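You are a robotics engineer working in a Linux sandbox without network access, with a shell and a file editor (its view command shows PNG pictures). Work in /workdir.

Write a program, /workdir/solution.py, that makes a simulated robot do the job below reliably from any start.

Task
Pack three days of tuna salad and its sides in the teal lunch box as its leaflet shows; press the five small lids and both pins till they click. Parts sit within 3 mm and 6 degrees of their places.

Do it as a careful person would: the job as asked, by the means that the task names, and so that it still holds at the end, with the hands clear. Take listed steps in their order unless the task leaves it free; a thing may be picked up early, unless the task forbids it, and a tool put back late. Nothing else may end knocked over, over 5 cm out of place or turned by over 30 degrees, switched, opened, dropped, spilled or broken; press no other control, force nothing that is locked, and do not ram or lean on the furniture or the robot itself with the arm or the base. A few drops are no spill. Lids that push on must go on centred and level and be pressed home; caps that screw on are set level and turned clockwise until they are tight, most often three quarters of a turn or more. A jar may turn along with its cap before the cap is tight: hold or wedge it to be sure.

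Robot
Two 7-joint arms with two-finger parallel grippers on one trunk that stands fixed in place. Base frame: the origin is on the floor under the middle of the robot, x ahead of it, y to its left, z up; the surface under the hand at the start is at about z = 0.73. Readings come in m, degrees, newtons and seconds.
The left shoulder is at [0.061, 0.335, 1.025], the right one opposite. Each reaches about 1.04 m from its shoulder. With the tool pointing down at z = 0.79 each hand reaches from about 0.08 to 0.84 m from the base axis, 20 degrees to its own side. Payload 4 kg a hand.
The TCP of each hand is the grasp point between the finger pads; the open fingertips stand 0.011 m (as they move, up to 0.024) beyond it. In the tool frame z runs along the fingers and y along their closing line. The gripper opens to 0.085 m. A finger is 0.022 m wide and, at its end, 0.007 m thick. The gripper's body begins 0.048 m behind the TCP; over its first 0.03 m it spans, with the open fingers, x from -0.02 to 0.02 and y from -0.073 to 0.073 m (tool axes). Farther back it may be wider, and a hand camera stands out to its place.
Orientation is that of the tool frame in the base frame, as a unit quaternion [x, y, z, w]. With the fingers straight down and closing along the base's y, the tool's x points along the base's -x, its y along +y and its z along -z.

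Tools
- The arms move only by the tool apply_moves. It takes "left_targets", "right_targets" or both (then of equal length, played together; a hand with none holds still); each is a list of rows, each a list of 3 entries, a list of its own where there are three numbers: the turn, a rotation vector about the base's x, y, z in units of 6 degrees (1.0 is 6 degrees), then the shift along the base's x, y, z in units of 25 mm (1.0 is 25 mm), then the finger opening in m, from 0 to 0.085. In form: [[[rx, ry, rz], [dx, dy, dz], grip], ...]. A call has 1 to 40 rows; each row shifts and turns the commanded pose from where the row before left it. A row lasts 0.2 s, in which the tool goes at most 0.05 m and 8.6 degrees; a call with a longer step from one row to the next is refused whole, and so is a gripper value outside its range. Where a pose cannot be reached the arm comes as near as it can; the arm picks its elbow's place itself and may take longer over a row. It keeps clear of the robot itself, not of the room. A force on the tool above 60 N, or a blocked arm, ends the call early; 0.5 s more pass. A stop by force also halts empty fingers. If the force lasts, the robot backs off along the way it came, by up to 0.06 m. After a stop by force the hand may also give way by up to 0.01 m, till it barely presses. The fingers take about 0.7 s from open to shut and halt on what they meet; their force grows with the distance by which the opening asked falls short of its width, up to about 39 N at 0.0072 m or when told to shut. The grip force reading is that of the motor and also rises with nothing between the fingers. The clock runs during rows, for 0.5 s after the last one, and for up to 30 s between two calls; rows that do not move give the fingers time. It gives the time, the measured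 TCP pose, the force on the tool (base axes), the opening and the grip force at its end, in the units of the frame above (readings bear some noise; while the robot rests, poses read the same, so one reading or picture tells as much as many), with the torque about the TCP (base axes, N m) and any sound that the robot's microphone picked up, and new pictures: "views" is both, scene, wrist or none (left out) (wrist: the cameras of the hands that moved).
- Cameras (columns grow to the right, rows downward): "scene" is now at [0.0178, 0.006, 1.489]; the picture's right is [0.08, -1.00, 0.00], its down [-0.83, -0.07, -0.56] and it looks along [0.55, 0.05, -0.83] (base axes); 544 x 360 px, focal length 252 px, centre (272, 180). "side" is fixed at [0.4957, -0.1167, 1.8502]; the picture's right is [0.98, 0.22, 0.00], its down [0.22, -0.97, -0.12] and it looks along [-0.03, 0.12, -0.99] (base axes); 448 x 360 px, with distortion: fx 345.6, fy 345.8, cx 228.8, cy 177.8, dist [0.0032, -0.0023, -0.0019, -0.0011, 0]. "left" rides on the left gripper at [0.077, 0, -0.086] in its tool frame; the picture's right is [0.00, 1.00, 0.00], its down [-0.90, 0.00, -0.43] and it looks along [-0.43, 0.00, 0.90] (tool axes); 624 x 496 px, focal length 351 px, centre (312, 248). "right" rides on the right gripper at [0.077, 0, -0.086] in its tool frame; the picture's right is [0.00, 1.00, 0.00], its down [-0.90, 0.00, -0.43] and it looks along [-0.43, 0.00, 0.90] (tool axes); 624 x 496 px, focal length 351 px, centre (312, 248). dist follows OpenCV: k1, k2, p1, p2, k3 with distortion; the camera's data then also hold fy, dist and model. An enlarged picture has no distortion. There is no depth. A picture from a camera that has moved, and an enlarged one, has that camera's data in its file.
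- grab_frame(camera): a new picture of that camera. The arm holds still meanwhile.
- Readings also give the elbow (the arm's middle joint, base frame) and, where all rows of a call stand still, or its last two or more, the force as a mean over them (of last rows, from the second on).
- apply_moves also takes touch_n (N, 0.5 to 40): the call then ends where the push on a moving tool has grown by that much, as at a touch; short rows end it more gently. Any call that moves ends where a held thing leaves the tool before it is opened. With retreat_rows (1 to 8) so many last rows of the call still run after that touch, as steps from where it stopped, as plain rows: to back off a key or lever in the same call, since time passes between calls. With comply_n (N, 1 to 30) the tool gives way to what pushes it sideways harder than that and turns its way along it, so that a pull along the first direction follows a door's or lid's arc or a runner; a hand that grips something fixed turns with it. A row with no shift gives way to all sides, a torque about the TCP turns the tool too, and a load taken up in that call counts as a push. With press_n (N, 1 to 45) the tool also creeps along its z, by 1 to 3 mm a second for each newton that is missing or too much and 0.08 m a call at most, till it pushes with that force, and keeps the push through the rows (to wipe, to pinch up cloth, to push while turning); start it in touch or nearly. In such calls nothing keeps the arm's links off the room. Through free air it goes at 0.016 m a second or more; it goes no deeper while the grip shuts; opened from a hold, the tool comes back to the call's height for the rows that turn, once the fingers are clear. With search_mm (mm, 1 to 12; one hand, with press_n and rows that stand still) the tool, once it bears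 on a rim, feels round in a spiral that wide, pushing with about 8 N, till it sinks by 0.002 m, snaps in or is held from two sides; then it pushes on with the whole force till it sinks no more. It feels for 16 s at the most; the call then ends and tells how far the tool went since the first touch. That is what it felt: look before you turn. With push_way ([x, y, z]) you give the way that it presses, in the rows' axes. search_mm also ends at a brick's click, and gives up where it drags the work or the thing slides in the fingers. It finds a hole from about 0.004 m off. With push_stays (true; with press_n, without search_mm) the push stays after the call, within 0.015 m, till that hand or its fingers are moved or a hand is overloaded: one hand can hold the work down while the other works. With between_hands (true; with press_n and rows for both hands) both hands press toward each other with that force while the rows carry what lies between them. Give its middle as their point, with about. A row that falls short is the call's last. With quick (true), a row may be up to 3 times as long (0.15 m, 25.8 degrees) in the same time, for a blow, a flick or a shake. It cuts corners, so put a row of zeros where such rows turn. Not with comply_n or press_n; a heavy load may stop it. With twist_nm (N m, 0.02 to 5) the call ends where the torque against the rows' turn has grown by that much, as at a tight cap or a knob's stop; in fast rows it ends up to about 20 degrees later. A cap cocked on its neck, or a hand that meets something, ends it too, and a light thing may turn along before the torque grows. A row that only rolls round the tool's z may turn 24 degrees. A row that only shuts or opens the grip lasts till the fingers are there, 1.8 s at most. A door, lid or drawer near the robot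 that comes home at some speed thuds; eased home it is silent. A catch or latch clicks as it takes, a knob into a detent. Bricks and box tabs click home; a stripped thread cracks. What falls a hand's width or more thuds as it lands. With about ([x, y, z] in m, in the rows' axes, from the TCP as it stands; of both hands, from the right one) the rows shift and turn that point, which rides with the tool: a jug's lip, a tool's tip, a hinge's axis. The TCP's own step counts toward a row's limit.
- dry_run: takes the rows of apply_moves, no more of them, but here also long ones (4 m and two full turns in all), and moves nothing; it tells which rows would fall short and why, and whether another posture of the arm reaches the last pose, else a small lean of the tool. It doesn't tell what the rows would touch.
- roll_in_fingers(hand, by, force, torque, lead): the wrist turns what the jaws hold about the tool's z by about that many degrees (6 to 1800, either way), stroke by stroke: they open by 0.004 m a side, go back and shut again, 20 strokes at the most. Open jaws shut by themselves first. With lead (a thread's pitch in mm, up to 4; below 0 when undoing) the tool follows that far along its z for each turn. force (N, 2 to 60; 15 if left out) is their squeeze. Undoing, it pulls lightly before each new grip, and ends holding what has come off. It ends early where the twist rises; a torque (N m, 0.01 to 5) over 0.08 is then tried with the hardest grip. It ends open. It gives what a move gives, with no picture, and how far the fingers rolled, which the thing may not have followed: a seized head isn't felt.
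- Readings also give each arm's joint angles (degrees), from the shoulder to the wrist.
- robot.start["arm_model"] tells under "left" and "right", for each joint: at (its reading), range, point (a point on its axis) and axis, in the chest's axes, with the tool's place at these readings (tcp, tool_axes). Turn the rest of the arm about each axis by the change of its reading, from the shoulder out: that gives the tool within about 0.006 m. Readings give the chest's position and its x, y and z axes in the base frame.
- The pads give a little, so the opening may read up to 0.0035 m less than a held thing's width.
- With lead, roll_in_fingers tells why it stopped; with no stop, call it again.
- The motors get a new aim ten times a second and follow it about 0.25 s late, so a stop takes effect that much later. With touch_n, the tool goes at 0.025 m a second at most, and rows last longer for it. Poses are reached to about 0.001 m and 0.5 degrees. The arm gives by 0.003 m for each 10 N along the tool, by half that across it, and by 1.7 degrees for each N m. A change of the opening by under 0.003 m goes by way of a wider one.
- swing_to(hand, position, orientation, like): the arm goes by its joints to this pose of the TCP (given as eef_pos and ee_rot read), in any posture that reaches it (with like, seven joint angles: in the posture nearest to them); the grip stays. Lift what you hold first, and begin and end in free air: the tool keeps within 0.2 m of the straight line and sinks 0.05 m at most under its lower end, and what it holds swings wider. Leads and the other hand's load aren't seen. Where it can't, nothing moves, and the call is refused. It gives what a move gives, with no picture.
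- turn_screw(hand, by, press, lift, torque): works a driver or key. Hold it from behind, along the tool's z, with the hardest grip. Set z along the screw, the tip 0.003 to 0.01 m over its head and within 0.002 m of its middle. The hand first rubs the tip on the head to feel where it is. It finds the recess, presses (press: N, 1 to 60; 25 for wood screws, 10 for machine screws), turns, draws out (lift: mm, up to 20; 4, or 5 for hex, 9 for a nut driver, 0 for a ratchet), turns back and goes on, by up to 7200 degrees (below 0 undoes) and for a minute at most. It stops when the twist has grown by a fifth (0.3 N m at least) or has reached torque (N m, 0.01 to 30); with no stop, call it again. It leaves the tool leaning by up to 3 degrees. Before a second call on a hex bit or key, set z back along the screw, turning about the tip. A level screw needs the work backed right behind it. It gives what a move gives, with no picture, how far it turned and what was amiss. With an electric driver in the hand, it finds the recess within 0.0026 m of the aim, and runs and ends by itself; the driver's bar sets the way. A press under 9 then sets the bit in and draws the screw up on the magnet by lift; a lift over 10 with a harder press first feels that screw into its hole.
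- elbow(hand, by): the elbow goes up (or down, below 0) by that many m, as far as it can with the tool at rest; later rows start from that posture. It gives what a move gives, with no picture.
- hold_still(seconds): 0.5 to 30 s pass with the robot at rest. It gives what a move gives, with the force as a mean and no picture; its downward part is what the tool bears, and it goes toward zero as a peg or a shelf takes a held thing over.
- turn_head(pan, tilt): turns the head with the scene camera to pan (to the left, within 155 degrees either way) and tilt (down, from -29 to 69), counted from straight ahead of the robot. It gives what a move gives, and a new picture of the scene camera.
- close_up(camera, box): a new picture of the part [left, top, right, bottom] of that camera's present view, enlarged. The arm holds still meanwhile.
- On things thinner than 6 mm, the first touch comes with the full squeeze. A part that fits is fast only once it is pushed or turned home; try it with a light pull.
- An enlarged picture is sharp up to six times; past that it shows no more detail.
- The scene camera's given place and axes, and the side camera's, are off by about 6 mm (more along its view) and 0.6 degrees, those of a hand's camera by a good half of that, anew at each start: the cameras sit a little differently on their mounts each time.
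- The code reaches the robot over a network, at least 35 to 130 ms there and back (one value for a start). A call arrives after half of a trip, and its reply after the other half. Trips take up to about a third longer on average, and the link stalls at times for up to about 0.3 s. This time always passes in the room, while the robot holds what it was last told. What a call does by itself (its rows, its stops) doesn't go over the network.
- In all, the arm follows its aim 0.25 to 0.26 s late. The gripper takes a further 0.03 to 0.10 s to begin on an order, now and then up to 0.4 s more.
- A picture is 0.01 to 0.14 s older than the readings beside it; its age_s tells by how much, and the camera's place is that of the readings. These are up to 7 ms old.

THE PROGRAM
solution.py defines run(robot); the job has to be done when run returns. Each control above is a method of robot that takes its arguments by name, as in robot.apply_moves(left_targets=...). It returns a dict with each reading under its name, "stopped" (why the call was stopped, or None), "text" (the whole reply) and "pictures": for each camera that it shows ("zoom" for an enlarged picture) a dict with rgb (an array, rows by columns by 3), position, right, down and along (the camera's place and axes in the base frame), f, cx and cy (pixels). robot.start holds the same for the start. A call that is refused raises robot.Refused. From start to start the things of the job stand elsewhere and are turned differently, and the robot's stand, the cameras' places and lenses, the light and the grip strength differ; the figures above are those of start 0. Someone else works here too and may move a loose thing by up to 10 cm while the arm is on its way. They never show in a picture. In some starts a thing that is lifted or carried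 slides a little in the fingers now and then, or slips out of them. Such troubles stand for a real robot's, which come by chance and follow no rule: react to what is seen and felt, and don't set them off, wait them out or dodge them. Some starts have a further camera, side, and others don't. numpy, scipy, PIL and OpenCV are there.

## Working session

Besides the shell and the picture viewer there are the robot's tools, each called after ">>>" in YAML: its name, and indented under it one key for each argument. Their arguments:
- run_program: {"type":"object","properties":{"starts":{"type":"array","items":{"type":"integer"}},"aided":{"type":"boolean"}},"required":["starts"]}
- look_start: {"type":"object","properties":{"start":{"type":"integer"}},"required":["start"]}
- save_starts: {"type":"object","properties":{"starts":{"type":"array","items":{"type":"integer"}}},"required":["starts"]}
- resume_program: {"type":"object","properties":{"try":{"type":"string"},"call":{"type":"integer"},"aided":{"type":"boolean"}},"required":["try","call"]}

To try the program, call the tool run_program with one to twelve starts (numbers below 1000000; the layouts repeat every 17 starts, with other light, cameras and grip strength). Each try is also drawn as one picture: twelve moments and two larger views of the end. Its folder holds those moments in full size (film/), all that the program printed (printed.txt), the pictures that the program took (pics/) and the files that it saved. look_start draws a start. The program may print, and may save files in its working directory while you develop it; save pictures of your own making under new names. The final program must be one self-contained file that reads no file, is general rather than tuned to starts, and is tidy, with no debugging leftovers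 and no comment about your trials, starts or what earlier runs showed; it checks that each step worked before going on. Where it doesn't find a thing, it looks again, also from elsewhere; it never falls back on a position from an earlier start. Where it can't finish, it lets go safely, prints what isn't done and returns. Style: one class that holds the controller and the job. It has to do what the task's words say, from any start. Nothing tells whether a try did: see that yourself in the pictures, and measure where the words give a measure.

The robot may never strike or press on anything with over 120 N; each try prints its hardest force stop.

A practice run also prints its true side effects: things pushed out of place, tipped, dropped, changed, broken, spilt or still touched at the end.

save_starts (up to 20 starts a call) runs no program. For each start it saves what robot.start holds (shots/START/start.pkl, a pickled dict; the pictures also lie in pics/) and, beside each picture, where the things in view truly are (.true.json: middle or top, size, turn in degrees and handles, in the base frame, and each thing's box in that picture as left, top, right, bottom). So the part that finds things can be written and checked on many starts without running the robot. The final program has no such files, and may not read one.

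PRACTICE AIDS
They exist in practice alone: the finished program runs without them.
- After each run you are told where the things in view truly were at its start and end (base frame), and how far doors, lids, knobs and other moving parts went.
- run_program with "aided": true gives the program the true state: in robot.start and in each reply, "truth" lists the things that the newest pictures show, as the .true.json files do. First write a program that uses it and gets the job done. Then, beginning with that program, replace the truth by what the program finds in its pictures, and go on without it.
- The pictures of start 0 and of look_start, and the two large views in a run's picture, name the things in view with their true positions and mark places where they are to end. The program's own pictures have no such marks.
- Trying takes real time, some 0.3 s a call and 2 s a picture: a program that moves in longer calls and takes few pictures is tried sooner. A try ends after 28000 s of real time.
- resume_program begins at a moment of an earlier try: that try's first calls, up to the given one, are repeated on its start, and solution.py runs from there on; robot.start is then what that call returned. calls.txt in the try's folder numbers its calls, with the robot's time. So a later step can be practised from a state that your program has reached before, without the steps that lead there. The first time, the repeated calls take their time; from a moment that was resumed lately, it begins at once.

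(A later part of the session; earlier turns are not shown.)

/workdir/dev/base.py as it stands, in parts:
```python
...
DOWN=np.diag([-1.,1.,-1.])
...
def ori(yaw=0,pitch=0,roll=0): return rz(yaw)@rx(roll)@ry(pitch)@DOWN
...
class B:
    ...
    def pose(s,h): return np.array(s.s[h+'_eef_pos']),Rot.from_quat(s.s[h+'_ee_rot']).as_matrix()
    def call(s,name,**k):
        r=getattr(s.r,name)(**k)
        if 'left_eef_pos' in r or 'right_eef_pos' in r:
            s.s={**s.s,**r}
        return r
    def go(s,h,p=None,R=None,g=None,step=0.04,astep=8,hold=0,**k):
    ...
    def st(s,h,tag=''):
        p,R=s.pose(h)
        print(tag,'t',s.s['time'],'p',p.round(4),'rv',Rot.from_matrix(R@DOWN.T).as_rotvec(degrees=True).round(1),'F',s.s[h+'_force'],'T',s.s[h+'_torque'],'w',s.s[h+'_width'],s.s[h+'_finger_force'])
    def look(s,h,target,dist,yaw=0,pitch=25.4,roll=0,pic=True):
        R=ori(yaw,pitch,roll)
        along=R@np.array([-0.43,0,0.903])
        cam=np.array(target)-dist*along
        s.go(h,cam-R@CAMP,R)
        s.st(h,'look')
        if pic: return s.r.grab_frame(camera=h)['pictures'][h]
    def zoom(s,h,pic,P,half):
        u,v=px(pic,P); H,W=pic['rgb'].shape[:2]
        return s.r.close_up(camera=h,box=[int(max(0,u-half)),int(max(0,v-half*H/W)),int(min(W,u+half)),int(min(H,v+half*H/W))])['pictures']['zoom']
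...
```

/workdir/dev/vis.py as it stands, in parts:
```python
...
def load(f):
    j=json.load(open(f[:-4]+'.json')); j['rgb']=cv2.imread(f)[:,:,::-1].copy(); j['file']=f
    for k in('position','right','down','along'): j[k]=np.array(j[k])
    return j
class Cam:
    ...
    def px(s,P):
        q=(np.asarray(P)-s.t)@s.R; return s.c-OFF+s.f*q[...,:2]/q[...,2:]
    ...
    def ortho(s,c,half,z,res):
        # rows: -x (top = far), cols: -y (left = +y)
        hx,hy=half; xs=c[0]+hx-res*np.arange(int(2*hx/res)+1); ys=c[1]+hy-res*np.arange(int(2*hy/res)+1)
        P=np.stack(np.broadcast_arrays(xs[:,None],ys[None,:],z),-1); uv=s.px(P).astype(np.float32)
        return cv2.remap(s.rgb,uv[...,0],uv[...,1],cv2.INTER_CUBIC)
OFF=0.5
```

```bash
cd /workdir; cat > dev/e1.py <<'E'
def run(robot):
    b=B(robot)
    L='left'
    log=[]
    def rec(tag,r):
        p=r['pictures'].get(L) 
        P=np.array(r['left_eef_pos']) if 'left_eef_pos' in r else b.pose(L)[0]; R=Rot.from_quat(r['left_ee_rot']).as_matrix() if 'left_ee_rot' in r else b.pose(L)[1]
        print(tag,r.get('time'),P,r.get('left_ee_rot'),*( ((R.T@(p['position']-P)*1000).round(1),(R.T@p['along']*1000).round(1),(R.T@p['right']*1000).round(1),p['age_s']) if p else ()))
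    r=b.go(L,[0.57,0.1,0.92],views='wrist'); rec('go',r)
    r=robot.grab_frame(camera=L); print(r.keys(),r['text']); rec('grab',r)
    r=robot.hold_still(seconds=1); rec('hold',r)
    r=robot.grab_frame(camera=L); rec('grab',r)
    def rel(d,n=1,rv=(0,0,0),hold=0):
        r=b.call('apply_moves',left_targets=[[[a/6/n for a in rv],[x/0.025/n for x in d],0.085]]*n+[[[0,0,0],[0,0,0],0.085]]*hold,views='wrist'); rec('rel %s %s'%(d,rv),r)
    rel([0,0,0])
    for k in range(3): rel([0.0005,0,0])
    rel([-0.0015,0,0])
    for k in range(2):
        rel([-0.1,0.1,0],4); rel([0.1,-0.1,0],4); rel([0,0,0])
    rel([0,0,0],8,(0,0,60)); rel([0,0,0],8,(0,0,-60));rel([0,0,0])
    rel([0,0,0.04],1); rel([0,0,-0.04],1,hold=2)
    print(robot.dry_run(left_targets=[[[0,0,-10],[0,0,0],0.085]])['text'])
    r=robot.dry_run(left_targets=[[[0,0,0],[4,0,0],0.085],[[0,0,0],[4,0,0],0.085],[[0,0,0],[4,0,0],0.085]]); print(r)
    for g in (0.07,0.06,0.045,0.03,0.015,0.0):
        r=b.go(L,g=g,views='wrist',hold=1); b.st(L,'grip %s'%g)
E
cat dev/base.py dev/e1.py > solution.py
```

```text
(no output)
```

>>> run_program:
  starts: [0]

```text
start 0: the program ran to its end; ended at 29 s after 28 calls; force stops 0; side effects: none; picture: runs/006_start0/film.png
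truly, at the start (base frame, m): teal lunch box middle [0.602, 0.095, 0.771], turned -90.0 degrees; ice pack middle [0.488, 0.12, 0.764], turned -90.0 degrees; tuna salad tub middle [0.652, -0.09, 0.762], turned -90.0 degrees; tuna salad tub middle [0.609, -0.354, 0.75], turned 131.0 degrees; tuna salad tub middle [0.738, -0.285, 0.75], turned -152.0 degrees; green upper tier middle [0.624, 0.37, 0.765], turned -90.0 degrees; tier divider middle [0.39, 0.125, 0.765], turned 0.0 degrees; tier divider middle [0.43, 0.125, 0.765], turned 0.0 degrees; mayonnaise pot middle [0.583, -0.08, 0.759], turned 84.0 degrees; mustard pot middle [0.377, -0.252, 0.759], turned 72.0 degrees; diced celery pot middle [0.66, -0.179, 0.759], turned -86.0 degrees; diced onion pot middle [0.38, -0.361, 0.747], turned 52.0 degrees; cracker stack middle [0.432, -0.005, 0.761], turned -90.0 degrees; lunch box lid middle [0.452, 0.37, 0.758], turned -90.0 degrees; salad tub lid middle [0.735, -0.16, 0.741], turned -5.0 degrees; salad tub lid middle [0.56, -0.178, 0.747], turned -90.0 degrees
truly, at the end (base frame, m): teal lunch box middle [0.602, 0.095, 0.771], turned -90.0 degrees; ice pack middle [0.488, 0.12, 0.764], turned -90.0 degrees; tuna salad tub middle [0.652, -0.09, 0.762], turned -90.0 degrees; tuna salad tub middle [0.609, -0.354, 0.75], turned 131.0 degrees; tuna salad tub middle [0.738, -0.285, 0.75], turned -152.0 degrees; green upper tier middle [0.624, 0.37, 0.765], turned -90.0 degrees; tier divider middle [0.39, 0.125, 0.765], turned 0.0 degrees; tier divider middle [0.43, 0.125, 0.765], turned 0.0 degrees; mayonnaise pot middle [0.583, -0.08, 0.759], turned 84.0 degrees; mustard pot middle [0.377, -0.252, 0.759], turned 72.0 degrees; diced celery pot middle [0.66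, -0.179, 0.759], turned -86.0 degrees; diced onion pot middle [0.38, -0.361, 0.747], turned 52.0 degrees; cracker stack middle [0.432, -0.005, 0.761], turned -90.0 degrees; lunch box lid middle [0.452, 0.37, 0.758], turned -90.0 degrees; salad tub lid middle [0.735, -0.16, 0.741], turned -5.0 degrees; salad tub lid middle [0.56, -0.178, 0.747], turned -90.0 degrees
  -0.3 -86.3] [-4.294e+02 -3.000e-01  9.031e+02] [8.e-01 1.e+03 6.e-01] 0.045
rel [-0.1, 0.1, 0] (0, 0, 0) 11.8 [0.4712 0.2007 0.9205] [-0.001, 1.0, -0.001, 0.002] [ 76.7  -0.3 -86.4] [-4.294e+02 -8.000e-01  9.031e+02] [-7.e-01  1.e+03  4.e-01] 0.052
rel [0.1, -0.1, 0] (0, 0, 0) 13.3 [0.5711 0.0998 0.9191] [0.0, 1.0, 0.0, -0.001] [ 76.4  -0.6 -86.1] [-4.300e+02  3.000e-01  9.028e+02] [ 4.e-01  1.e+03 -2.e-01] 0.042
rel [0, 0, 0] (0, 0, 0) 14.1 [0.571  0.1003 0.9193] [0.0, 1.0, 0.0, 0.0] [ 76.4  -0.4 -86.4] [-4.294e+02 -4.000e-01  9.032e+02] [7.e-01 1.e+03 7.e-01] 0.042
rel [0, 0, 0] (0, 0, 60) 16.4 [0.5699 0.1    0.9186] [-0.501, 0.865, 0.001, 0.0] [ 76.8  -0.4 -86.7] [-4.289e+02  6.000e-01  9.033e+02] [ 1.0000e-01  1.0001e+03 -6.0000e-01] 0.036
rel [0, 0, 0] (0, 0, -60) 18.6 [0.57   0.0999 0.9197] [0.002, 1.0, -0.002, 0.0] [ 76.8  -0.7 -86.1] [-429.5   -1.   903.1] [   0.  1000.     1.1] 0.05
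rel [0, 0, 0] (0, 0, 0) 19.4 [0.5699 0.0998 0.92  ] [0.001, 1.0, -0.002, 0.0] [ 76.8  -0.8 -86.1] [-4.297e+02 -2.000e-01  9.030e+02] [9.e-01 1.e+03 6.e-01] 0.036
rel [0, 0, 0.04] (0, 0, 0) 20.1 [0.5705 0.0989 0.9606] [0.0, 1.0, -0.003, 0.001] [ 76.4  -0.8 -86.6] [-4.288e+02  7.000e-01  9.034e+02] [-4.e-01  1.e+03 -9.e-01] 0.023
rel [0, 0, -0.04] (0, 0, 0) 21.3 [0.5712 0.0983 0.9198] [0.001, 1.0, -0.002, 0.0] [ 76.7  -0.7 -86.4] [-4.296e+02  1.000e-01  9.030e+02] [8.e-01 1.e+03 4.e-01] 0.041
every row is in reach
{'stopped': None, 'text': 'left hand would fall short: row 2, 3 (row 2: joint 4 at its end (1 is at the shoulder); short by 0.04 m and 0.0 degrees; no clear posture reaches the last pose from here)', 'left hand would fall short': 'row 2, 3 (row 2: joint 4 at its end (1 is at the shoulder); short by 0.04 m and 0.0 degrees; no clear posture reaches the last pose from here)', 'pictures': {}}
grip 0.07 t 22.6 p [0.5712 0.0983 0.9199] rv [-0.2  0.  -0.1] F [0.0, 0.6, 0.2] T [0.03, 0.0, 0.02] w 0.0702 0.1
grip 0.06 t 23.8 p [0.5712 0.0982 0.9199] rv [-0.2  0.  -0.1] F [0.0, 0.5, -0.3] T [0.01, 0.0, 0.01] w 0.0603 0.1
grip 0.045 t 25.0 p [0.5712 0.0982 0.9199] rv [-0.2  0.  -0.1] F [0.6, 0.2, 0.6] T [-0.02, 0.02, 0.0] w 0.0453 0.1
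grip 0.03 t 26.2 p [0.5712 0.0983 0.9199] rv [-0.2  0.  -0.1] F [0.6, 0.5, 0.2] T [0.0, 0.04, 0.0] w 0.0303 0.1
grip 0.015 t 27.4 p [0.5712 0.0983 0.9199] rv [-0.2  0.  -0.1] F [-0.3, -0.3, -0.6] T [0.01, 0.01, 0.0] w 0.0151 0.0
grip 0.0 t 28.5 p [0.5712 0.0982 0.9199] rv [-0.2  0.  -0.1] F [-0.1, -1.0, 0.4] T [0.03, 0.0, 0.03] w 0.0 29.3
```

```bash
cd /workdir; d=$(ls -d runs/* | tail -1); head -c 4500 $d/printed.txt
```

```text
go 1.2 [0.5705 0.0987 0.9213] [0.0, 1.0, 0.001, -0.001] [ 76.9  -0.4 -86.4] [-429.5   -1.1  903. ] [5.0e-01 1.0e+03 1.5e+00] 0.027
dict_keys(['stopped', 'text', 'taken', 'pictures']) taken
grab None [0.5705 0.0987 0.9213] None [ 77.2  -0.3 -85.4] [-429.1   -1.8  903.2] [1.e-01 1.e+03 2.e+00] 0.05
hold 2.9 [0.5695 0.0988 0.9213] [0.0, 1.0, 0.0, 0.0]
grab None [0.5705 0.0987 0.9213] None [ 77.7  -0.4 -86.2] [-431.2   -1.9  902.2] [7.0e-01 1.0e+03 2.4e+00] 0.03
rel [0, 0, 0] (0, 0, 0) 3.7 [0.5695 0.0988 0.9212] [0.0, 1.0, 0.0, 0.0] [ 76.5  -0.7 -86.4] [-4.292e+02 -1.000e-01  9.032e+02] [7.e-01 1.e+03 4.e-01] 0.05
rel [0.0005, 0, 0] (0, 0, 0) 4.5 [0.5706 0.0989 0.9211] [0.0, 1.0, 0.0, 0.0] [ 76.4  -0.4 -86.4] [-429.1    0.   903.3] [8.e-01 1.e+03 4.e-01] 0.027
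rel [0.0005, 0, 0] (0, 0, 0) 5.3 [0.5706 0.0988 0.921 ] [0.0, 1.0, 0.0, 0.0] [ 76.4  -0.3 -86.4] [-4.292e+02 -1.000e-01  9.032e+02] [8.e-01 1.e+03 5.e-01] 0.047
rel [0.0005, 0, 0] (0, 0, 0) 6.1 [0.5708 0.1001 0.92  ] [-0.001, 1.0, 0.0, 0.0] [ 76.9  -0.4 -86.4] [-4.293e+02 -9.000e-01  9.032e+02] [-9.e-01  1.e+03  6.e-01] 0.047
rel [-0.0015, 0, 0] (0, 0, 0) 6.8 [0.5693 0.0998 0.9201] [0.0, 1.0, 0.0, 0.0] [ 76.2  -0.3 -86.4] [-4.295e+02 -4.000e-01  9.030e+02] [8.e-01 1.e+03 8.e-01] 0.023
rel [-0.1, 0.1, 0] (0, 0, 0) 8.2 [0.4708 0.2005 0.921 ] [-0.001, 1.0, -0.001, 0.002] [ 76.7  -0.2 -86.5] [-429.4   -1.   903.1] [-5.e-01  1.e+03  8.e-01] 0.041
rel [0.1, -0.1, 0] (0, 0, 0) 9.6 [0.5719 0.1008 0.92  ] [-0.001, 1.0, 0.001, -0.002] [ 76.5  -0.4 -86.3] [-4.293e+02 -5.000e-01  9.031e+02] [-4.e-01  1.e+03  4.e-01] 0.048
rel [0, 0, 0] (0, 0, 0) 10.4 [0.5715 0.101  0.9203] [0.0, 1.0, 0.0, 0.0] [ 76.6  -0.3 -86.3] [-4.294e+02 -3.000e-01  9.031e+02] [8.e-01 1.e+03 6.e-01] 0.045
rel [-0.1, 0.1, 0] (0, 0, 0) 11.8 [0.4712 0.2007 0.9205] [-0.001, 1.0, -0.001, 0.002] [ 76.7  -0.3 -86.4] [-4.294e+02 -8.000e-01  9.031e+02] [-7.e-01  1.e+03  4.e-01] 0.052
rel [0.1, -0.1, 0] (0, 0, 0) 13.3 [0.5711 0.0998 0.9191] [0.0, 1.0, 0.0, -0.001] [ 76.4  -0.6 -86.1] [-4.300e+02  3.000e-01  9.028e+02] [ 4.e-01  1.e+03 -2.e-01] 0.042
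rel [0, 0, 0] (0, 0, 0) 14.1 [0.571  0.1003 0.9193] [0.0, 1.0, 0.0, 0.0] [ 76.4  -0.4 -86.4] [-4.294e+02 -4.000e-01  9.032e+02] [7.e-01 1.e+03 7.e-01] 0.042
rel [0, 0, 0] (0, 0, 60) 16.4 [0.5699 0.1    0.9186] [-0.501, 0.865, 0.001, 0.0] [ 76.8  -0.4 -86.7] [-4.289e+02  6.000e-01  9.033e+02] [ 1.0000e-01  1.0001e+03 -6.0000e-01] 0.036
rel [0, 0, 0] (0, 0, -60) 18.6 [0.57   0.0999 0.9197] [0.002, 1.0, -0.002, 0.0] [ 76.8  -0.7 -86.1] [-429.5   -1.   903.1] [   0.  1000.     1.1] 0.05
rel [0, 0, 0] (0, 0, 0) 19.4 [0.5699 0.0998 0.92  ] [0.001, 1.0, -0.002, 0.0] [ 76.8  -0.8 -86.1] [-4.297e+02 -2.000e-01  9.030e+02] [9.e-01 1.e+03 6.e-01] 0.036
rel [0, 0, 0.04] (0, 0, 0) 20.1 [0.5705 0.0989 0.9606] [0.0, 1.0, -0.003, 0.001] [ 76.4  -0.8 -86.6] [-4.288e+02  7.000e-01  9.034e+02] [-4.e-01  1.e+03 -9.e-01] 0.023
rel [0, 0, -0.04] (0, 0, 0) 21.3 [0.5712 0.0983 0.9198] [0.001, 1.0, -0.002, 0.0] [ 76.7  -0.7 -86.4] [-4.296e+02  1.000e-01  9.030e+02] [8.e-01 1.e+03 4.e-01] 0.041
every row is in reach
{'stopped': None, 'text': 'left hand would fall short: row 2, 3 (row 2: joint 4 at its end (1 is at the shoulder); short by 0.04 m and 0.0 degrees; no clear posture reaches the last pose from here)', 'left hand would fall short': 'row 2, 3 (row 2: joint 4 at its end (1 is at the shoulder); short by 0.04 m and 0.0 degrees; no clear posture reaches the last pose from here)', 'pictures': {}}
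grip 0.07 t 22.6 p [0.5712 0.0983 0.9199] rv [-0.2  0.  -0.1] F [0.0, 0.6, 0.2] T [0.03, 0.0, 0.02] w 0.0702 0.1
grip 0.06 t 23.8 p [0.5712 0.0982 0.9199] rv [-0.2  0.  -0.1] F [0.0, 0.5, -0.3] T [0.01, 0.0, 0.01] w 0.0603 0.1
grip 0.045 t 25.0 p [0.5712 0.0982 0.9199] rv [-0.2  0.  -0.1] F [0.6, 0.2, 0.6] T [-0.02, 0.02, 0.0] w 0.0453 0.1
grip 0.03 t 26.2 p [0.5712 0.0983 0.9199] rv [-0.2  0.  -0.1] F [0.6, 0.5, 0.2] T [0.0, 0.04, 0.0] w 0.0303 0.1
grip 0.015 t 27.4 p [0.5712 0.0983 0.9199] rv [-0.2  0.  -0.1] F [-0.3, -0.3, -0.6] T [0.01, 0.01, 0.0] w 0.0151 0.0
grip 0.0 t 28.5 p [0.5712 0.0982 0.9199] rv [-0.2  0.  -0.1] F [-0.1, -1.0, 0.4] T [0.03, 0.0, 0.03] w 0.0 29.3
```

```bash
cd /workdir; cat > /tmp/o.py <<'E'
import sys; sys.path.insert(0,'/workdir/dev')
from vis import *
dl=np.array([0.00182,-0.00107,0.00125,-0.00381,0.00518,-0.00592])
D='/workdir/runs/005_start0/pics/'
def o(f,c,z,half=(0.08,0.13),res=0.00028):
    im=Cam(load(D+f),dl).ortho(c,half,z,res)[:,:,::-1].copy()
    im=np.clip((im/255.)**0.7*255,0,255).astype(np.uint8)
    H,W=im.shape[:2]
    for k in range(-12,13):
        x=int(round((half[1]-k*0.01)/res)); cv2.line(im,(x,0),(x,8),(0,0,255),1); 
        if k%2==0: cv2.putText(im,str(k*10),(x-10,20),0,0.35,(0,0,255))
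        y=int(round((half[0]-k*0.01)/res)); cv2.line(im,(0,y),(8,y),(0,0,255),1)
        if k%2==0: cv2.putText(im,str(k*10),(10,y+4),0,0.35,(0,0,255))
    return im
a=np.vstack([np.hstack([o('014_zoom.png',(0.602,0.095),0.80),o('014_zoom.png',(0.602,0.095),0.750)]),np.hstack([o('029_zoom.png',(0.624,0.37),0.789),o('029_zoom.png',(0.624,0.37),0.750)])])
cv2.imwrite('/tmp/z.png',a)
E
python3 /tmp/o.py
```

```text
(no output)
```

View /tmp/z.png

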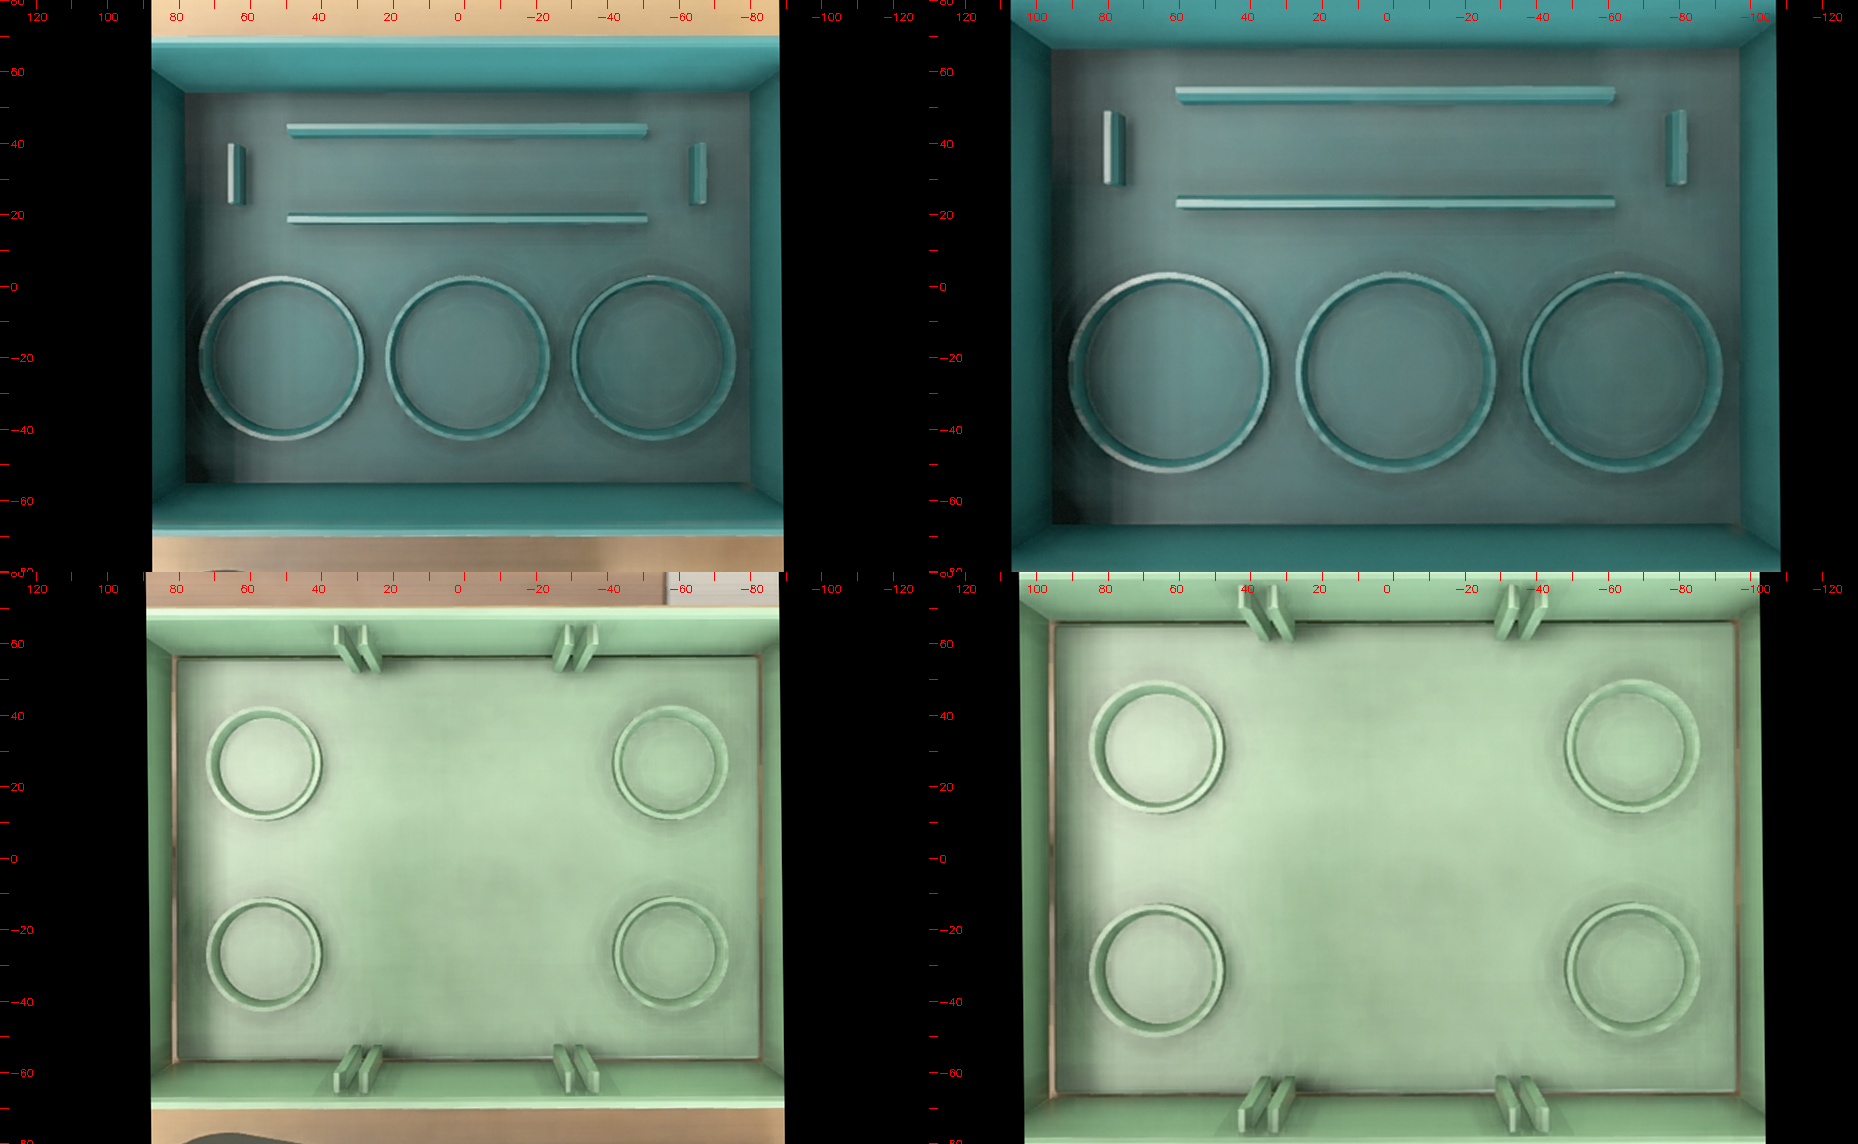

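```bash
cd /workdir; cat > /tmp/dims.py <<'E'
import sys; sys.path.insert(0,'/workdir/dev')
from vis import *
from scipy.ndimage import gaussian_filter, map_coordinates
from scipy.optimize import minimize
dl=np.array([0.00182,-0.00107,0.00125,-0.00381,0.00518,-0.00592])
fs=sorted(glob.glob('/workdir/runs/00[345]_start0/pics/*.png'))
fs=[f for f in fs if ('left' in f or ('zoom' in f and '005_' in f[:20] and int(f.split('/')[-1][:3])<55)) and '/000_' not in f]
C=[Cam(load(f),dl) for f in fs]
G=[]
for c in C:
    g=np.sqrt(c.rgb.astype(float)/255)
    G.append((gaussian_filter(g,(0.8,0.8,0),order=(0,1,0)),gaussian_filter(g,(0.8,0.8,0),order=(1,0,0))))
def score(P,T,ids=None):
    tot=0;n=0
    for k,(c,(gx,gy)) in enumerate(zip(C,G)):
        if np.linalg.norm(P.mean(0)-c.t)>0.36: continue
        uv=c.px(P); t=c.px(P+T*1e-4)-uv; t/=np.linalg.norm(t,axis=1,keepdims=True)
        if uv.min()<3 or uv[:,0].max()>620 or uv[:,1].max()>(492 if c.f>400 else 330): continue
        e=np.sqrt(sum((map_coordinates(gx[...,i],uv.T[::-1],order=1)*t[:,1]-map_coordinates(gy[...,i],uv.T[::-1],order=1)*t[:,0])**2 for i in range(3)))
        tot+=np.sqrt(e).mean(); n+=1
    return tot/max(n,1)
a=np.linspace(0,2*np.pi,40,endpoint=False); U=np.stack([np.cos(a),np.sin(a),0*a],1); V=np.stack([-np.sin(a),np.cos(a),0*a],1)
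import itertools
def peaks(f,As,Zs,name):
    S=np.array([[f(x,z) for x in As] for z in Zs])
    from scipy.ndimage import maximum_filter
    m=(S==maximum_filter(S,5)); idx=np.argwhere(m); idx=sorted(idx,key=lambda i:-S[tuple(i)])[:4]
    print(name,[(round(As[j]*1000,2),round(Zs[i]*1000,1),round(S[i,j],3)) for i,j in idx],flush=True)
np.set_printoptions(legacy='1.25')
ar=np.arange
def line(c,ax,lo,hi):
    s=np.linspace(lo,hi,20)
    def f(x,z):
        P=np.zeros((20,3)); P[:,ax]=x; P[:,1-ax]=s; P[:,:2]+=c; P[:,2]=z; T=np.zeros((20,3)); T[:,1-ax]=1; return score(P,T)
    return f
def circ(c): return lambda r,z: score(U*r+[c[0],c[1],z],V)
def cfit(c,r,z,name):
    o=minimize(lambda v:-score(U*v[2]/1e3+[v[0]/1e3,v[1]/1e3,v[3]/1e3],V),[c[0]*1e3,c[1]*1e3,r,z],method='Nelder-Mead',options=dict(initial_simplex=np.array([c[0]*1e3,c[1]*1e3,r,z])+np.vstack([np.zeros(4),np.eye(4)*0.7]),xatol=0.03,fatol=1))
    print(name,o.x.round(2),round(-o.fun,3),flush=True)
B=np.array([0.602,0.095]);Tc=np.array([0.624,0.370]);Lc=np.array([0.452,0.370])
for nm,c,z in(('box',B,.8),('tier',Tc,.789),('lid',Lc,.752)):
    for sg in(1,-1):
        peaks(line(c,0,-.02,.02),sg*ar(.065,.076,.0003),ar(z-.006,z+.005,.0007),nm+' x')
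        peaks(line(c,1,.02,.05),sg*ar(.095,.106,.0003),ar(z-.006,z+.005,.0007),nm+' y')
        cfit(c+[0,sg*.11],9.5,z*1000,nm+' ear outer'); cfit(c+[0,sg*.11],5.7,z*1000,nm+' ear inner')
for y in(-.063,0,.063): cfit(B+[-.024,y],28,750,'ring')
peaks(circ(B+[-.024,0]),ar(.023,.031,.0003),ar(.742,.756,.0007),'ring')
for x,y in itertools.product((-.031,.031),(-.066,.066)): cfit(Tc+[x,y],18.5,751,'tring')
peaks(circ(Tc+[.031,.066]),ar(.014,.021,.0003),ar(.742,.756,.0007),'tring')
peaks(line(B,0,-.04,.04),ar(.02,.028,.0003),ar(.742,.758,.0007),'rail');peaks(line(B,0,-.04,.04),ar(.049,.057,.0003),ar(.742,.758,.0007),'rail')
peaks(line(B,1,.03,.046),ar(.073,.084,.0003),ar(.742,.758,.0007),'stop')
peaks(line(Lc,0,-.03,.03),ar(-.01,.01,.0003),ar(.768,.779,.0007),'handle x');peaks(line(Lc,1,-.004,.004),ar(.035,.048,.0003),ar(.768,.779,.0007),'handle y')
E
time python3 /tmp/dims.py
```

```text
box x [(68.0, 798.2, 0.278), (69.8, 800.3, 0.266), (70.7, 796.8, 0.262), (67.7, 801.7, 0.256)]
box y [(97.7, 800.3, 0.388), (101.9, 794.0, 0.202)]
box ear outer [601.89 203.25  10.77 800.14] 0.298
box ear inner [601.81 203.66   5.1  800.26] 0.391
box x [(-68.0, 800.3, 0.326), (-70.1, 800.3, 0.323), (-68.9, 798.2, 0.288), (-75.2, 804.5, 0.105)]
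box y [(-100.4, 799.6, 0.275), (-100.7, 794.0, 0.228), (-98.3, 799.6, 0.222), (-95.3, 804.5, 0.189)]
box ear outer [602.12 -14.14  10.62 800.42] 0.253
box ear inner [601.96 -14.42   5.11 800.61] 0.31
tier x [(69.8, 790.0, 0.368), (68.0, 785.8, 0.25), (65.0, 783.0, 0.135), (75.8, 793.5, 0.085)]
tier y [(100.4, 783.0, 0.296), (101.9, 784.4, 0.268), (96.2, 793.5, 0.26), (105.2, 787.2, 0.094)]
tier ear outer [623.71 478.99  10.72 789.05] 0.357
tier ear inner [623.74 479.21   6.13 788.97] 0.395
tier x [(-70.4, 788.6, 0.373), (-68.6, 786.5, 0.262), (-68.0, 793.5, 0.219), (-72.2, 792.1, 0.183)]
tier y [(-100.4, 788.6, 0.355), (-99.2, 791.4, 0.322), (-98.3, 785.8, 0.283), (-98.0, 789.3, 0.272)]
tier ear outer [624.02 260.89  10.86 789.02] 0.356
tier ear inner [623.87 260.65   5.98 789.26] 0.397
lid x [(73.7, 751.6, 0.346), (75.2, 746.7, 0.277), (75.8, 756.5, 0.243), (69.8, 755.1, 0.144)]
lid y [(104.0, 750.2, 0.267), (102.5, 754.4, 0.267), (98.6, 750.2, 0.174), (101.3, 746.7, 0.169)]
lid ear outer [451.56 478.54  10.58 755.93] 0.336
lid ear inner [451.52 480.18   6.37 752.46] 0.415
lid x [(-74.3, 752.3, 0.302), (-75.8, 746.7, 0.273), (-73.1, 755.8, 0.251), (-75.8, 756.5, 0.2)]
lid y [(-104.6, 751.6, 0.371), (-105.8, 746.0, 0.217), (-102.2, 756.5, 0.167), (-98.9, 751.6, 0.127)]
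lid ear outer [452.36 260.71   8.55 752.13] 0.265
lid ear inner [451.74 260.51   4.74 753.99] 0.316
ring [577.96  30.42  27.01 751.31] 0.292
ring [577.75  93.43  26.98 751.66] 0.328
ring [577.84 157.61  28.02 752.52] 0.35
ring [(26.0, 751.8, 0.323), (28.1, 752.5, 0.281), (26.6, 744.8, 0.276)]
tring [592.77 302.62  17.61 752.64] 0.251
tring [592.71 435.37  17.64 751.27] 0.355
tring [655.24 302.67  17.69 752.38] 0.269
tring [654.74 434.66  17.59 753.77] 0.315
tring [(17.6, 750.4, 0.329), (15.5, 747.6, 0.324), (16.4, 744.8, 0.312), (18.5, 747.6, 0.3)]
rail [(21.5, 756.7, 0.42), (23.6, 753.9, 0.376), (22.7, 746.9, 0.372), (23.3, 757.4, 0.35)]
rail [(54.1, 757.4, 0.34), (54.7, 743.4, 0.29), (54.4, 751.1, 0.286), (52.3, 753.9, 0.284)]
stop [(79.3, 757.4, 0.351), (78.1, 753.9, 0.33), (80.2, 753.9, 0.325), (77.2, 757.4, 0.322)]
handle x [(-7.3, 772.9, 0.393), (6.8, 773.6, 0.31), (-9.4, 770.1, 0.251), (-4.9, 776.4, 0.234)]
handle y [(38.9, 774.3, 0.291), (47.9, 773.6, 0.05), (47.9, 768.7, 0.048)]
real	0m59.092s
user	0m58.291s
sys	0m0.700s
```

```bash
cd /workdir
cat > dev/e1.py <<'E'
def run(robot):
    b=B(robot)
    L='left';R='right'
    b.go(L,[0.50,0.08,0.98],ori(90))
    # right camera looks horizontally-ish at left gripper
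    b.go(R,[0.5,-0.30,1.05],ori(90))
    p=b.look(R,[0.5,0.08,1.0],0.30,yaw=90,pitch=-55)
    print(b.s['text'])
    for g in (0.085,0.06,0.04,0.003):
        b.go(L,g=g,hold=2); b.st(L)
        b.zoom(R,p,[0.5,0.08,1.02],150)
    b.go(L,R=ori(0),hold=2); b.st(L)
    robot.grab_frame(camera=R)
    b.go(L,R=ori(180),hold=2); b.st(L)
    robot.grab_frame(camera=R)
E
cat dev/base.py dev/e1.py > solution.py
```

```text
(no output)
```

>>> run_program:
  starts: [0]

```text
start 0: the program ran to its end; ended at 23 s after 16 calls; force stops 0; side effects: none; picture: runs/007_start0/film.png
truly, at the start (base frame, m): teal lunch box middle [0.602, 0.095, 0.771], turned -90.0 degrees; ice pack middle [0.488, 0.12, 0.764], turned -90.0 degrees; tuna salad tub middle [0.652, -0.09, 0.762], turned -90.0 degrees; tuna salad tub middle [0.609, -0.354, 0.75], turned 131.0 degrees; tuna salad tub middle [0.738, -0.285, 0.75], turned -152.0 degrees; green upper tier middle [0.624, 0.37, 0.765], turned -90.0 degrees; tier divider middle [0.39, 0.125, 0.765], turned 0.0 degrees; tier divider middle [0.43, 0.125, 0.765], turned 0.0 degrees; mayonnaise pot middle [0.583, -0.08, 0.759], turned 84.0 degrees; mustard pot middle [0.377, -0.252, 0.759], turned 72.0 degrees; diced celery pot middle [0.66, -0.179, 0.759], turned -86.0 degrees; diced onion pot middle [0.38, -0.361, 0.747], turned 52.0 degrees; cracker stack middle [0.432, -0.005, 0.761], turned -90.0 degrees; lunch box lid middle [0.452, 0.37, 0.758], turned -90.0 degrees; salad tub lid middle [0.735, -0.16, 0.741], turned -5.0 degrees; salad tub lid middle [0.56, -0.178, 0.747], turned -90.0 degrees
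truly, at the end (base frame, m): teal lunch box middle [0.602, 0.095, 0.771], turned -90.0 degrees; ice pack middle [0.488, 0.12, 0.764], turned -90.0 degrees; tuna salad tub middle [0.652, -0.09, 0.762], turned -90.0 degrees; tuna salad tub middle [0.609, -0.354, 0.75], turned 131.0 degrees; tuna salad tub middle [0.738, -0.285, 0.75], turned -152.0 degrees; green upper tier middle [0.624, 0.37, 0.765], turned -90.0 degrees; tier divider middle [0.39, 0.125, 0.765], turned 0.0 degrees; tier divider middle [0.43, 0.125, 0.765], turned 0.0 degrees; mayonnaise pot middle [0.583, -0.08, 0.759], turned 84.0 degrees; mustard pot middle [0.377, -0.252, 0.759], turned 72.0 degrees; diced celery pot middle [0.66, -0.179, 0.759], turned -86.0 degrees; diced onion pot middle [0.38, -0.361, 0.747], turned 52.0 degrees; cracker stack middle [0.432, -0.005, 0.761], turned -90.0 degrees; lunch box lid middle [0.452, 0.37, 0.758], turned -90.0 degrees; salad tub lid middle [0.735, -0.16, 0.741], turned -5.0 degrees; salad tub lid middle [0.56, -0.178, 0.747], turned -90.0 degrees
look t 8.0 p [ 0.5    -0.0994  1.0619] rv [ 42.5 -42.9  82.2] F [-0.8, 0.1, 0.7] T [0.03, -0.02, 0.04] w 0.0848 0.0
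time: 8.0
left_eef_pos: [0.5006, 0.0801, 0.9801]
left_ee_rot: [-0.707, 0.708, 0.001, -0.002]
left_force: [-0.1, -0.2, -1.1]
left_torque: [0.06, -0.02, 0.02]
left_width: 0.0849
left_finger_force: 0.1
left_joint angles: [22.0, 30.5, -12.2, 78.5, 6.3, 71.8, 55.6]
left_elbow: [0.2598, 0.2565, 1.3877]
right_eef_pos: [0.5, -0.0994, 1.0619]
right_ee_rot: [-0.626, 0.629, 0.324, 0.327]
right_force: [-0.8, 0.1, 0.7]
right_torque: [0.03, -0.02, 0.04]
right_width: 0.0848
right_finger_force: 0.0
right_joint angles: [15.9, 25.3, 27.1, 99.0, -65.8, 83.5, -56.1]
right_elbow: [0.2364, -0.285, 1.4012]
right joints allow a turn about the tool's z of: [120.0, -240.0]
chest position: [0.0001, 0.0001, 1.0248]
chest axes: [[1.0, 0.0, -0.0001], [0.0, 1.0, 0.0001], [0.0001, -0.0001, 1.0]]
head pan, tilt: [4.7, 56.3]
 t 9.3 p [0.5005 0.0802 0.9801] rv [ 0.1  0.3 89.9] F [-0.4, 0.3, 1.5] T [0.01, 0.01, 0.02] w 0.0849 0.0
 t 10.8 p [0.5005 0.0802 0.9801] rv [ 0.1  0.3 89.9] F [-0.7, -0.1, -0.8] T [0.02, 0.01, -0.01] w 0.0607 0.1
 t 12.2 p [0.5005 0.0802 0.9801] rv [ 0.1  0.3 89.9] F [-0.5, 0.8, 0.9] T [-0.03, -0.01, 0.0] w 0.0404 0.1
 t 13.8 p [0.5005 0.0802 0.9801] rv [ 0.1  0.3 89.9] F [0.8, -0.4, -0.3] T [0.01, -0.03, -0.01] w 0.0029 0.0
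 t 17.2 p [0.5008 0.0807 0.9795] rv [-0.5 -0.2  0.1] F [0.7, 0.8, 0.1] T [0.0, 0.0, -0.01] w 0.0029 0.1
 t 22.9 p [0.5006 0.0801 0.98  ] rv [   0.7   -0.5 -180. ] F [-0.7, 0.5, 0.2] T [-0.01, 0.01, 0.01] w 0.0029 0.0
```

```bash
cd /workdir; d=$(ls -d runs/* | tail -1); cat > /tmp/g.py <<'E'
import sys; sys.path.insert(0,'/workdir/dev')
from vis import *
d=sys.argv[1]
fs=sorted(glob.glob(d+'/pics/*zoom.png'))+sorted(glob.glob(d+'/pics/*right.png'))[-2:]
out=[]
for n,f in enumerate(fs):
    c=Cam(load(f)); res=0.0003 if n<4 else 0.0005
    xs=0.5+res*(np.arange(600)-300); zs=(1.10 if n<4 else 1.22)-res*np.arange(560)
    P=np.stack(np.broadcast_arrays(xs[None,:],0.08-(0.011 if n<4 else 0),zs[:,None]),-1); uv=c.px(P).astype(np.float32)
    im=cv2.remap(c.rgb,uv[...,0],uv[...,1],cv2.INTER_CUBIC)[:,:,::-1]; im=((im/255.)**0.6*255).astype(np.uint8).copy()
    for k in range(-15,25):
        x=int(300+k*0.01/res); y=int((zs[0]-0.98-k*0.01)/res)
        im[::4,x:x+1]=(0,0,255) if 0<=x<600 else 0
        if 0<=y<560: im[y,::4]=(0,0,255); cv2.putText(im,str(k*10),(0,y),0,0.35,(255,0,0))
        if k%2==0: cv2.putText(im,str(k*10),(x-8,555),0,0.35,(255,0,0))
    out.append(im)
cv2.imwrite('/tmp/z.png',np.vstack([np.hstack(out[:3]),np.hstack(out[3:])]))
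E
python3 /tmp/g.py $d
```

```text
(no output)
```

View /tmp/z.png

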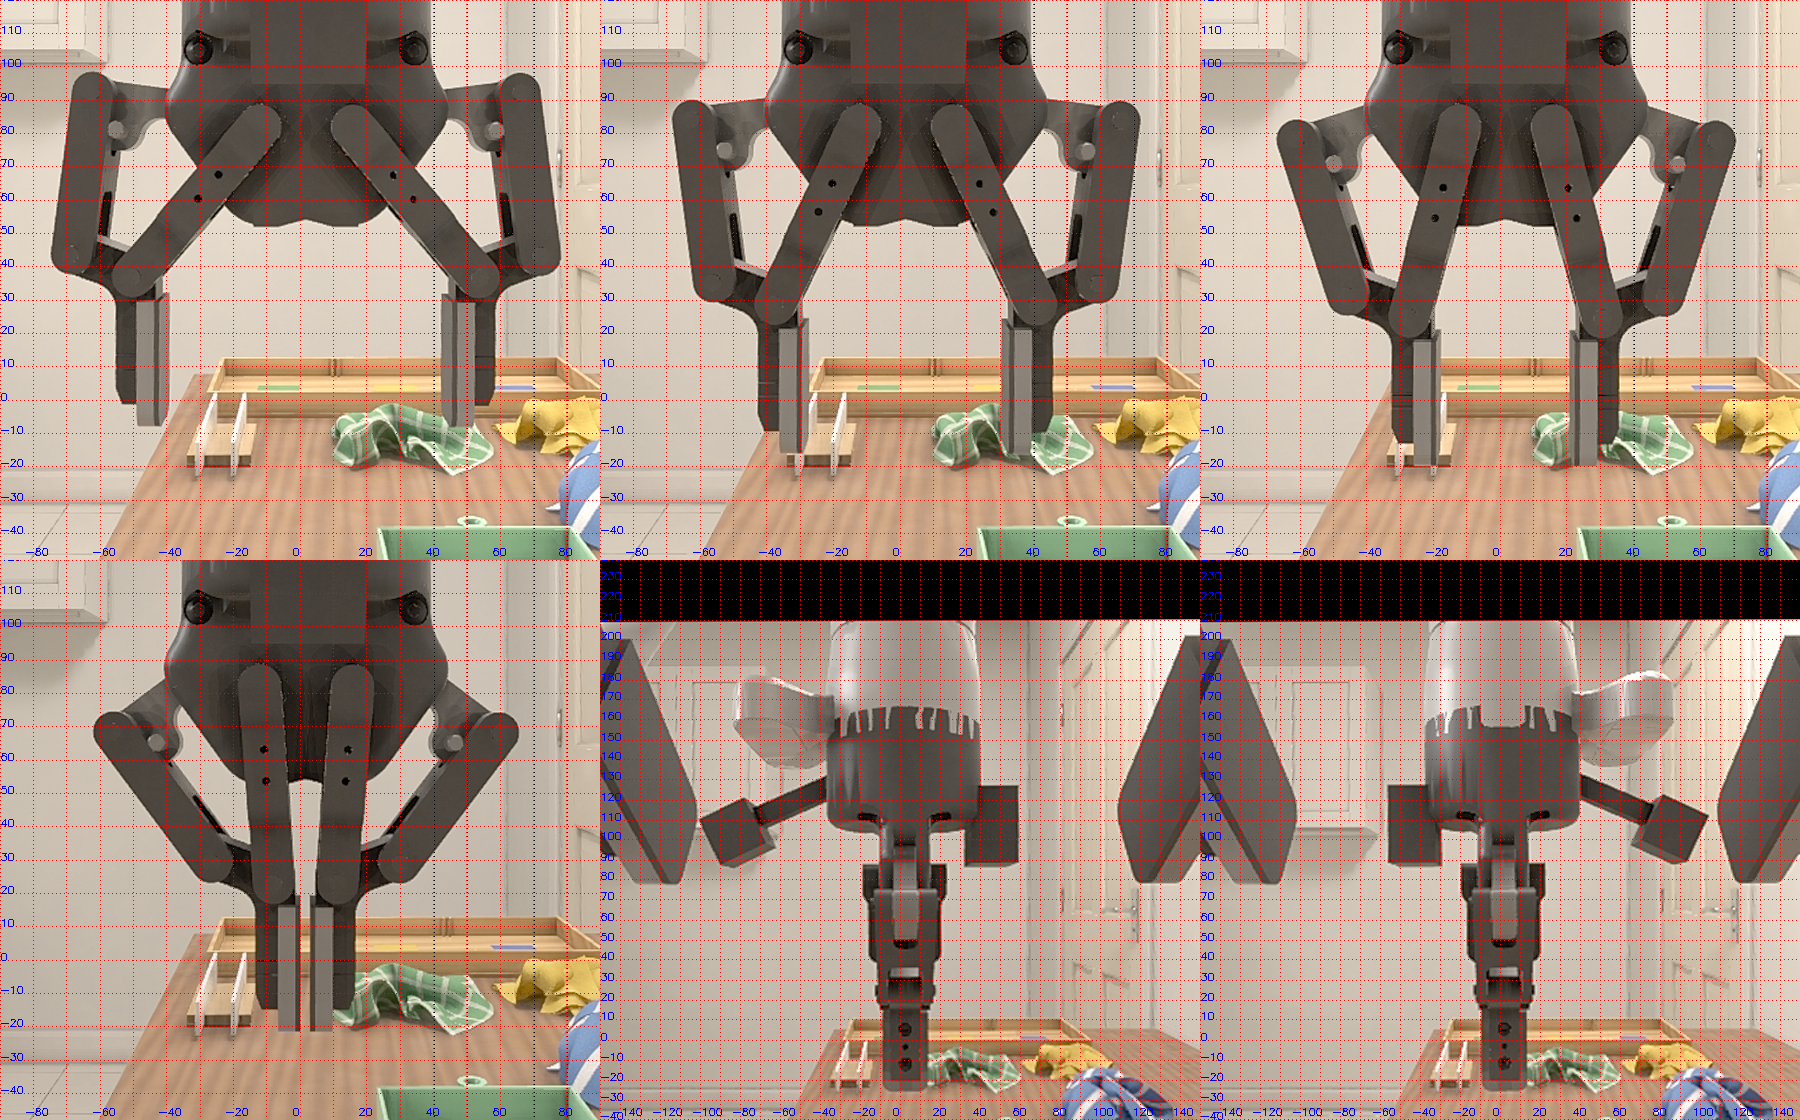

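```bash
cd /workdir
cat > /tmp/d2.py <<'E'
exec(open('/tmp/dims.py').read().split("for nm,c,z in")[0])
D='/workdir/runs/005_start0/pics/'
c=Cam(load('/workdir/runs/003_start0/pics/018_left.png'),dl)
print(c.onz([691-624,809-496],.751), c.t)
for z in(.80,.81,.82,.83): print(z,c.onz([652-624,697-496],z))
p=c.onz([691-624,809-496],.751)
cfit(p,20,751,'red outer');cfit(p,14,751,'red inner')
peaks(circ(p),ar(.011,.023,.0003),ar(.742,.756,.0007),'red')
for x in(.39,.43): peaks(line(np.array([x,.125]),0,-.05,.05),ar(-.003,.003,.0002),ar(.781,.789,.0007),'div')
peaks(line(np.array([.488,.12]),0,-.05,.05),ar(-.014,.014,.0004),ar(.781,.789,.0007),'ice')
im=cv2.imread('/workdir/runs/007_start0/pics/'+sorted(glob.glob('/workdir/runs/007_start0/pics/*right.png'))[-1].split('/')[-1])
im=cv2.resize(((im[150:330,260:370]/255.)**.5*255).astype(np.uint8),None,fx=4,fy=4,interpolation=cv2.INTER_CUBIC)
o=[im]
for f in('045_left.png','054_left.png'):
    i=Cam(load(D+f),dl).ortho((.41,-.04),(.09,.1),.761,.00025)[:720,:,::-1]; o.append(i)
cv2.imwrite('/tmp/z.png',np.hstack(o))
E
python3 /tmp/d2.py
```

```text
[ 0.48320668 -0.09134722  0.751     ] [0.42822594 0.10241541 1.0317468 ]
0.8 [ 0.40006785 -0.08353045  0.8       ]
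0.81 [ 0.40128289 -0.07550679  0.81      ]
0.82 [ 0.40249792 -0.06748312  0.82      ]
0.83 [ 0.40371296 -0.05945946  0.83      ]
red outer [482.89 -90.78  20.45 750.93] 0.307
red inner [483.07 -90.78  14.41 750.66] 0.42
red [(14.6, 749.7, 0.41), (20.6, 750.4, 0.3), (21.5, 743.4, 0.292), (17.6, 744.8, 0.259)]
div [(-1.2, 788.7, 0.429), (1.0, 784.5, 0.401), (-2.0, 785.2, 0.38), (-2.8, 781.0, 0.34)]
div [(-2.0, 784.5, 0.481), (-1.8, 788.7, 0.433), (1.2, 784.5, 0.426)]
ice [(8.8, 786.6, 0.314), (11.6, 783.8, 0.31), (-12.0, 783.1, 0.282), (-11.2, 785.2, 0.279)]
```

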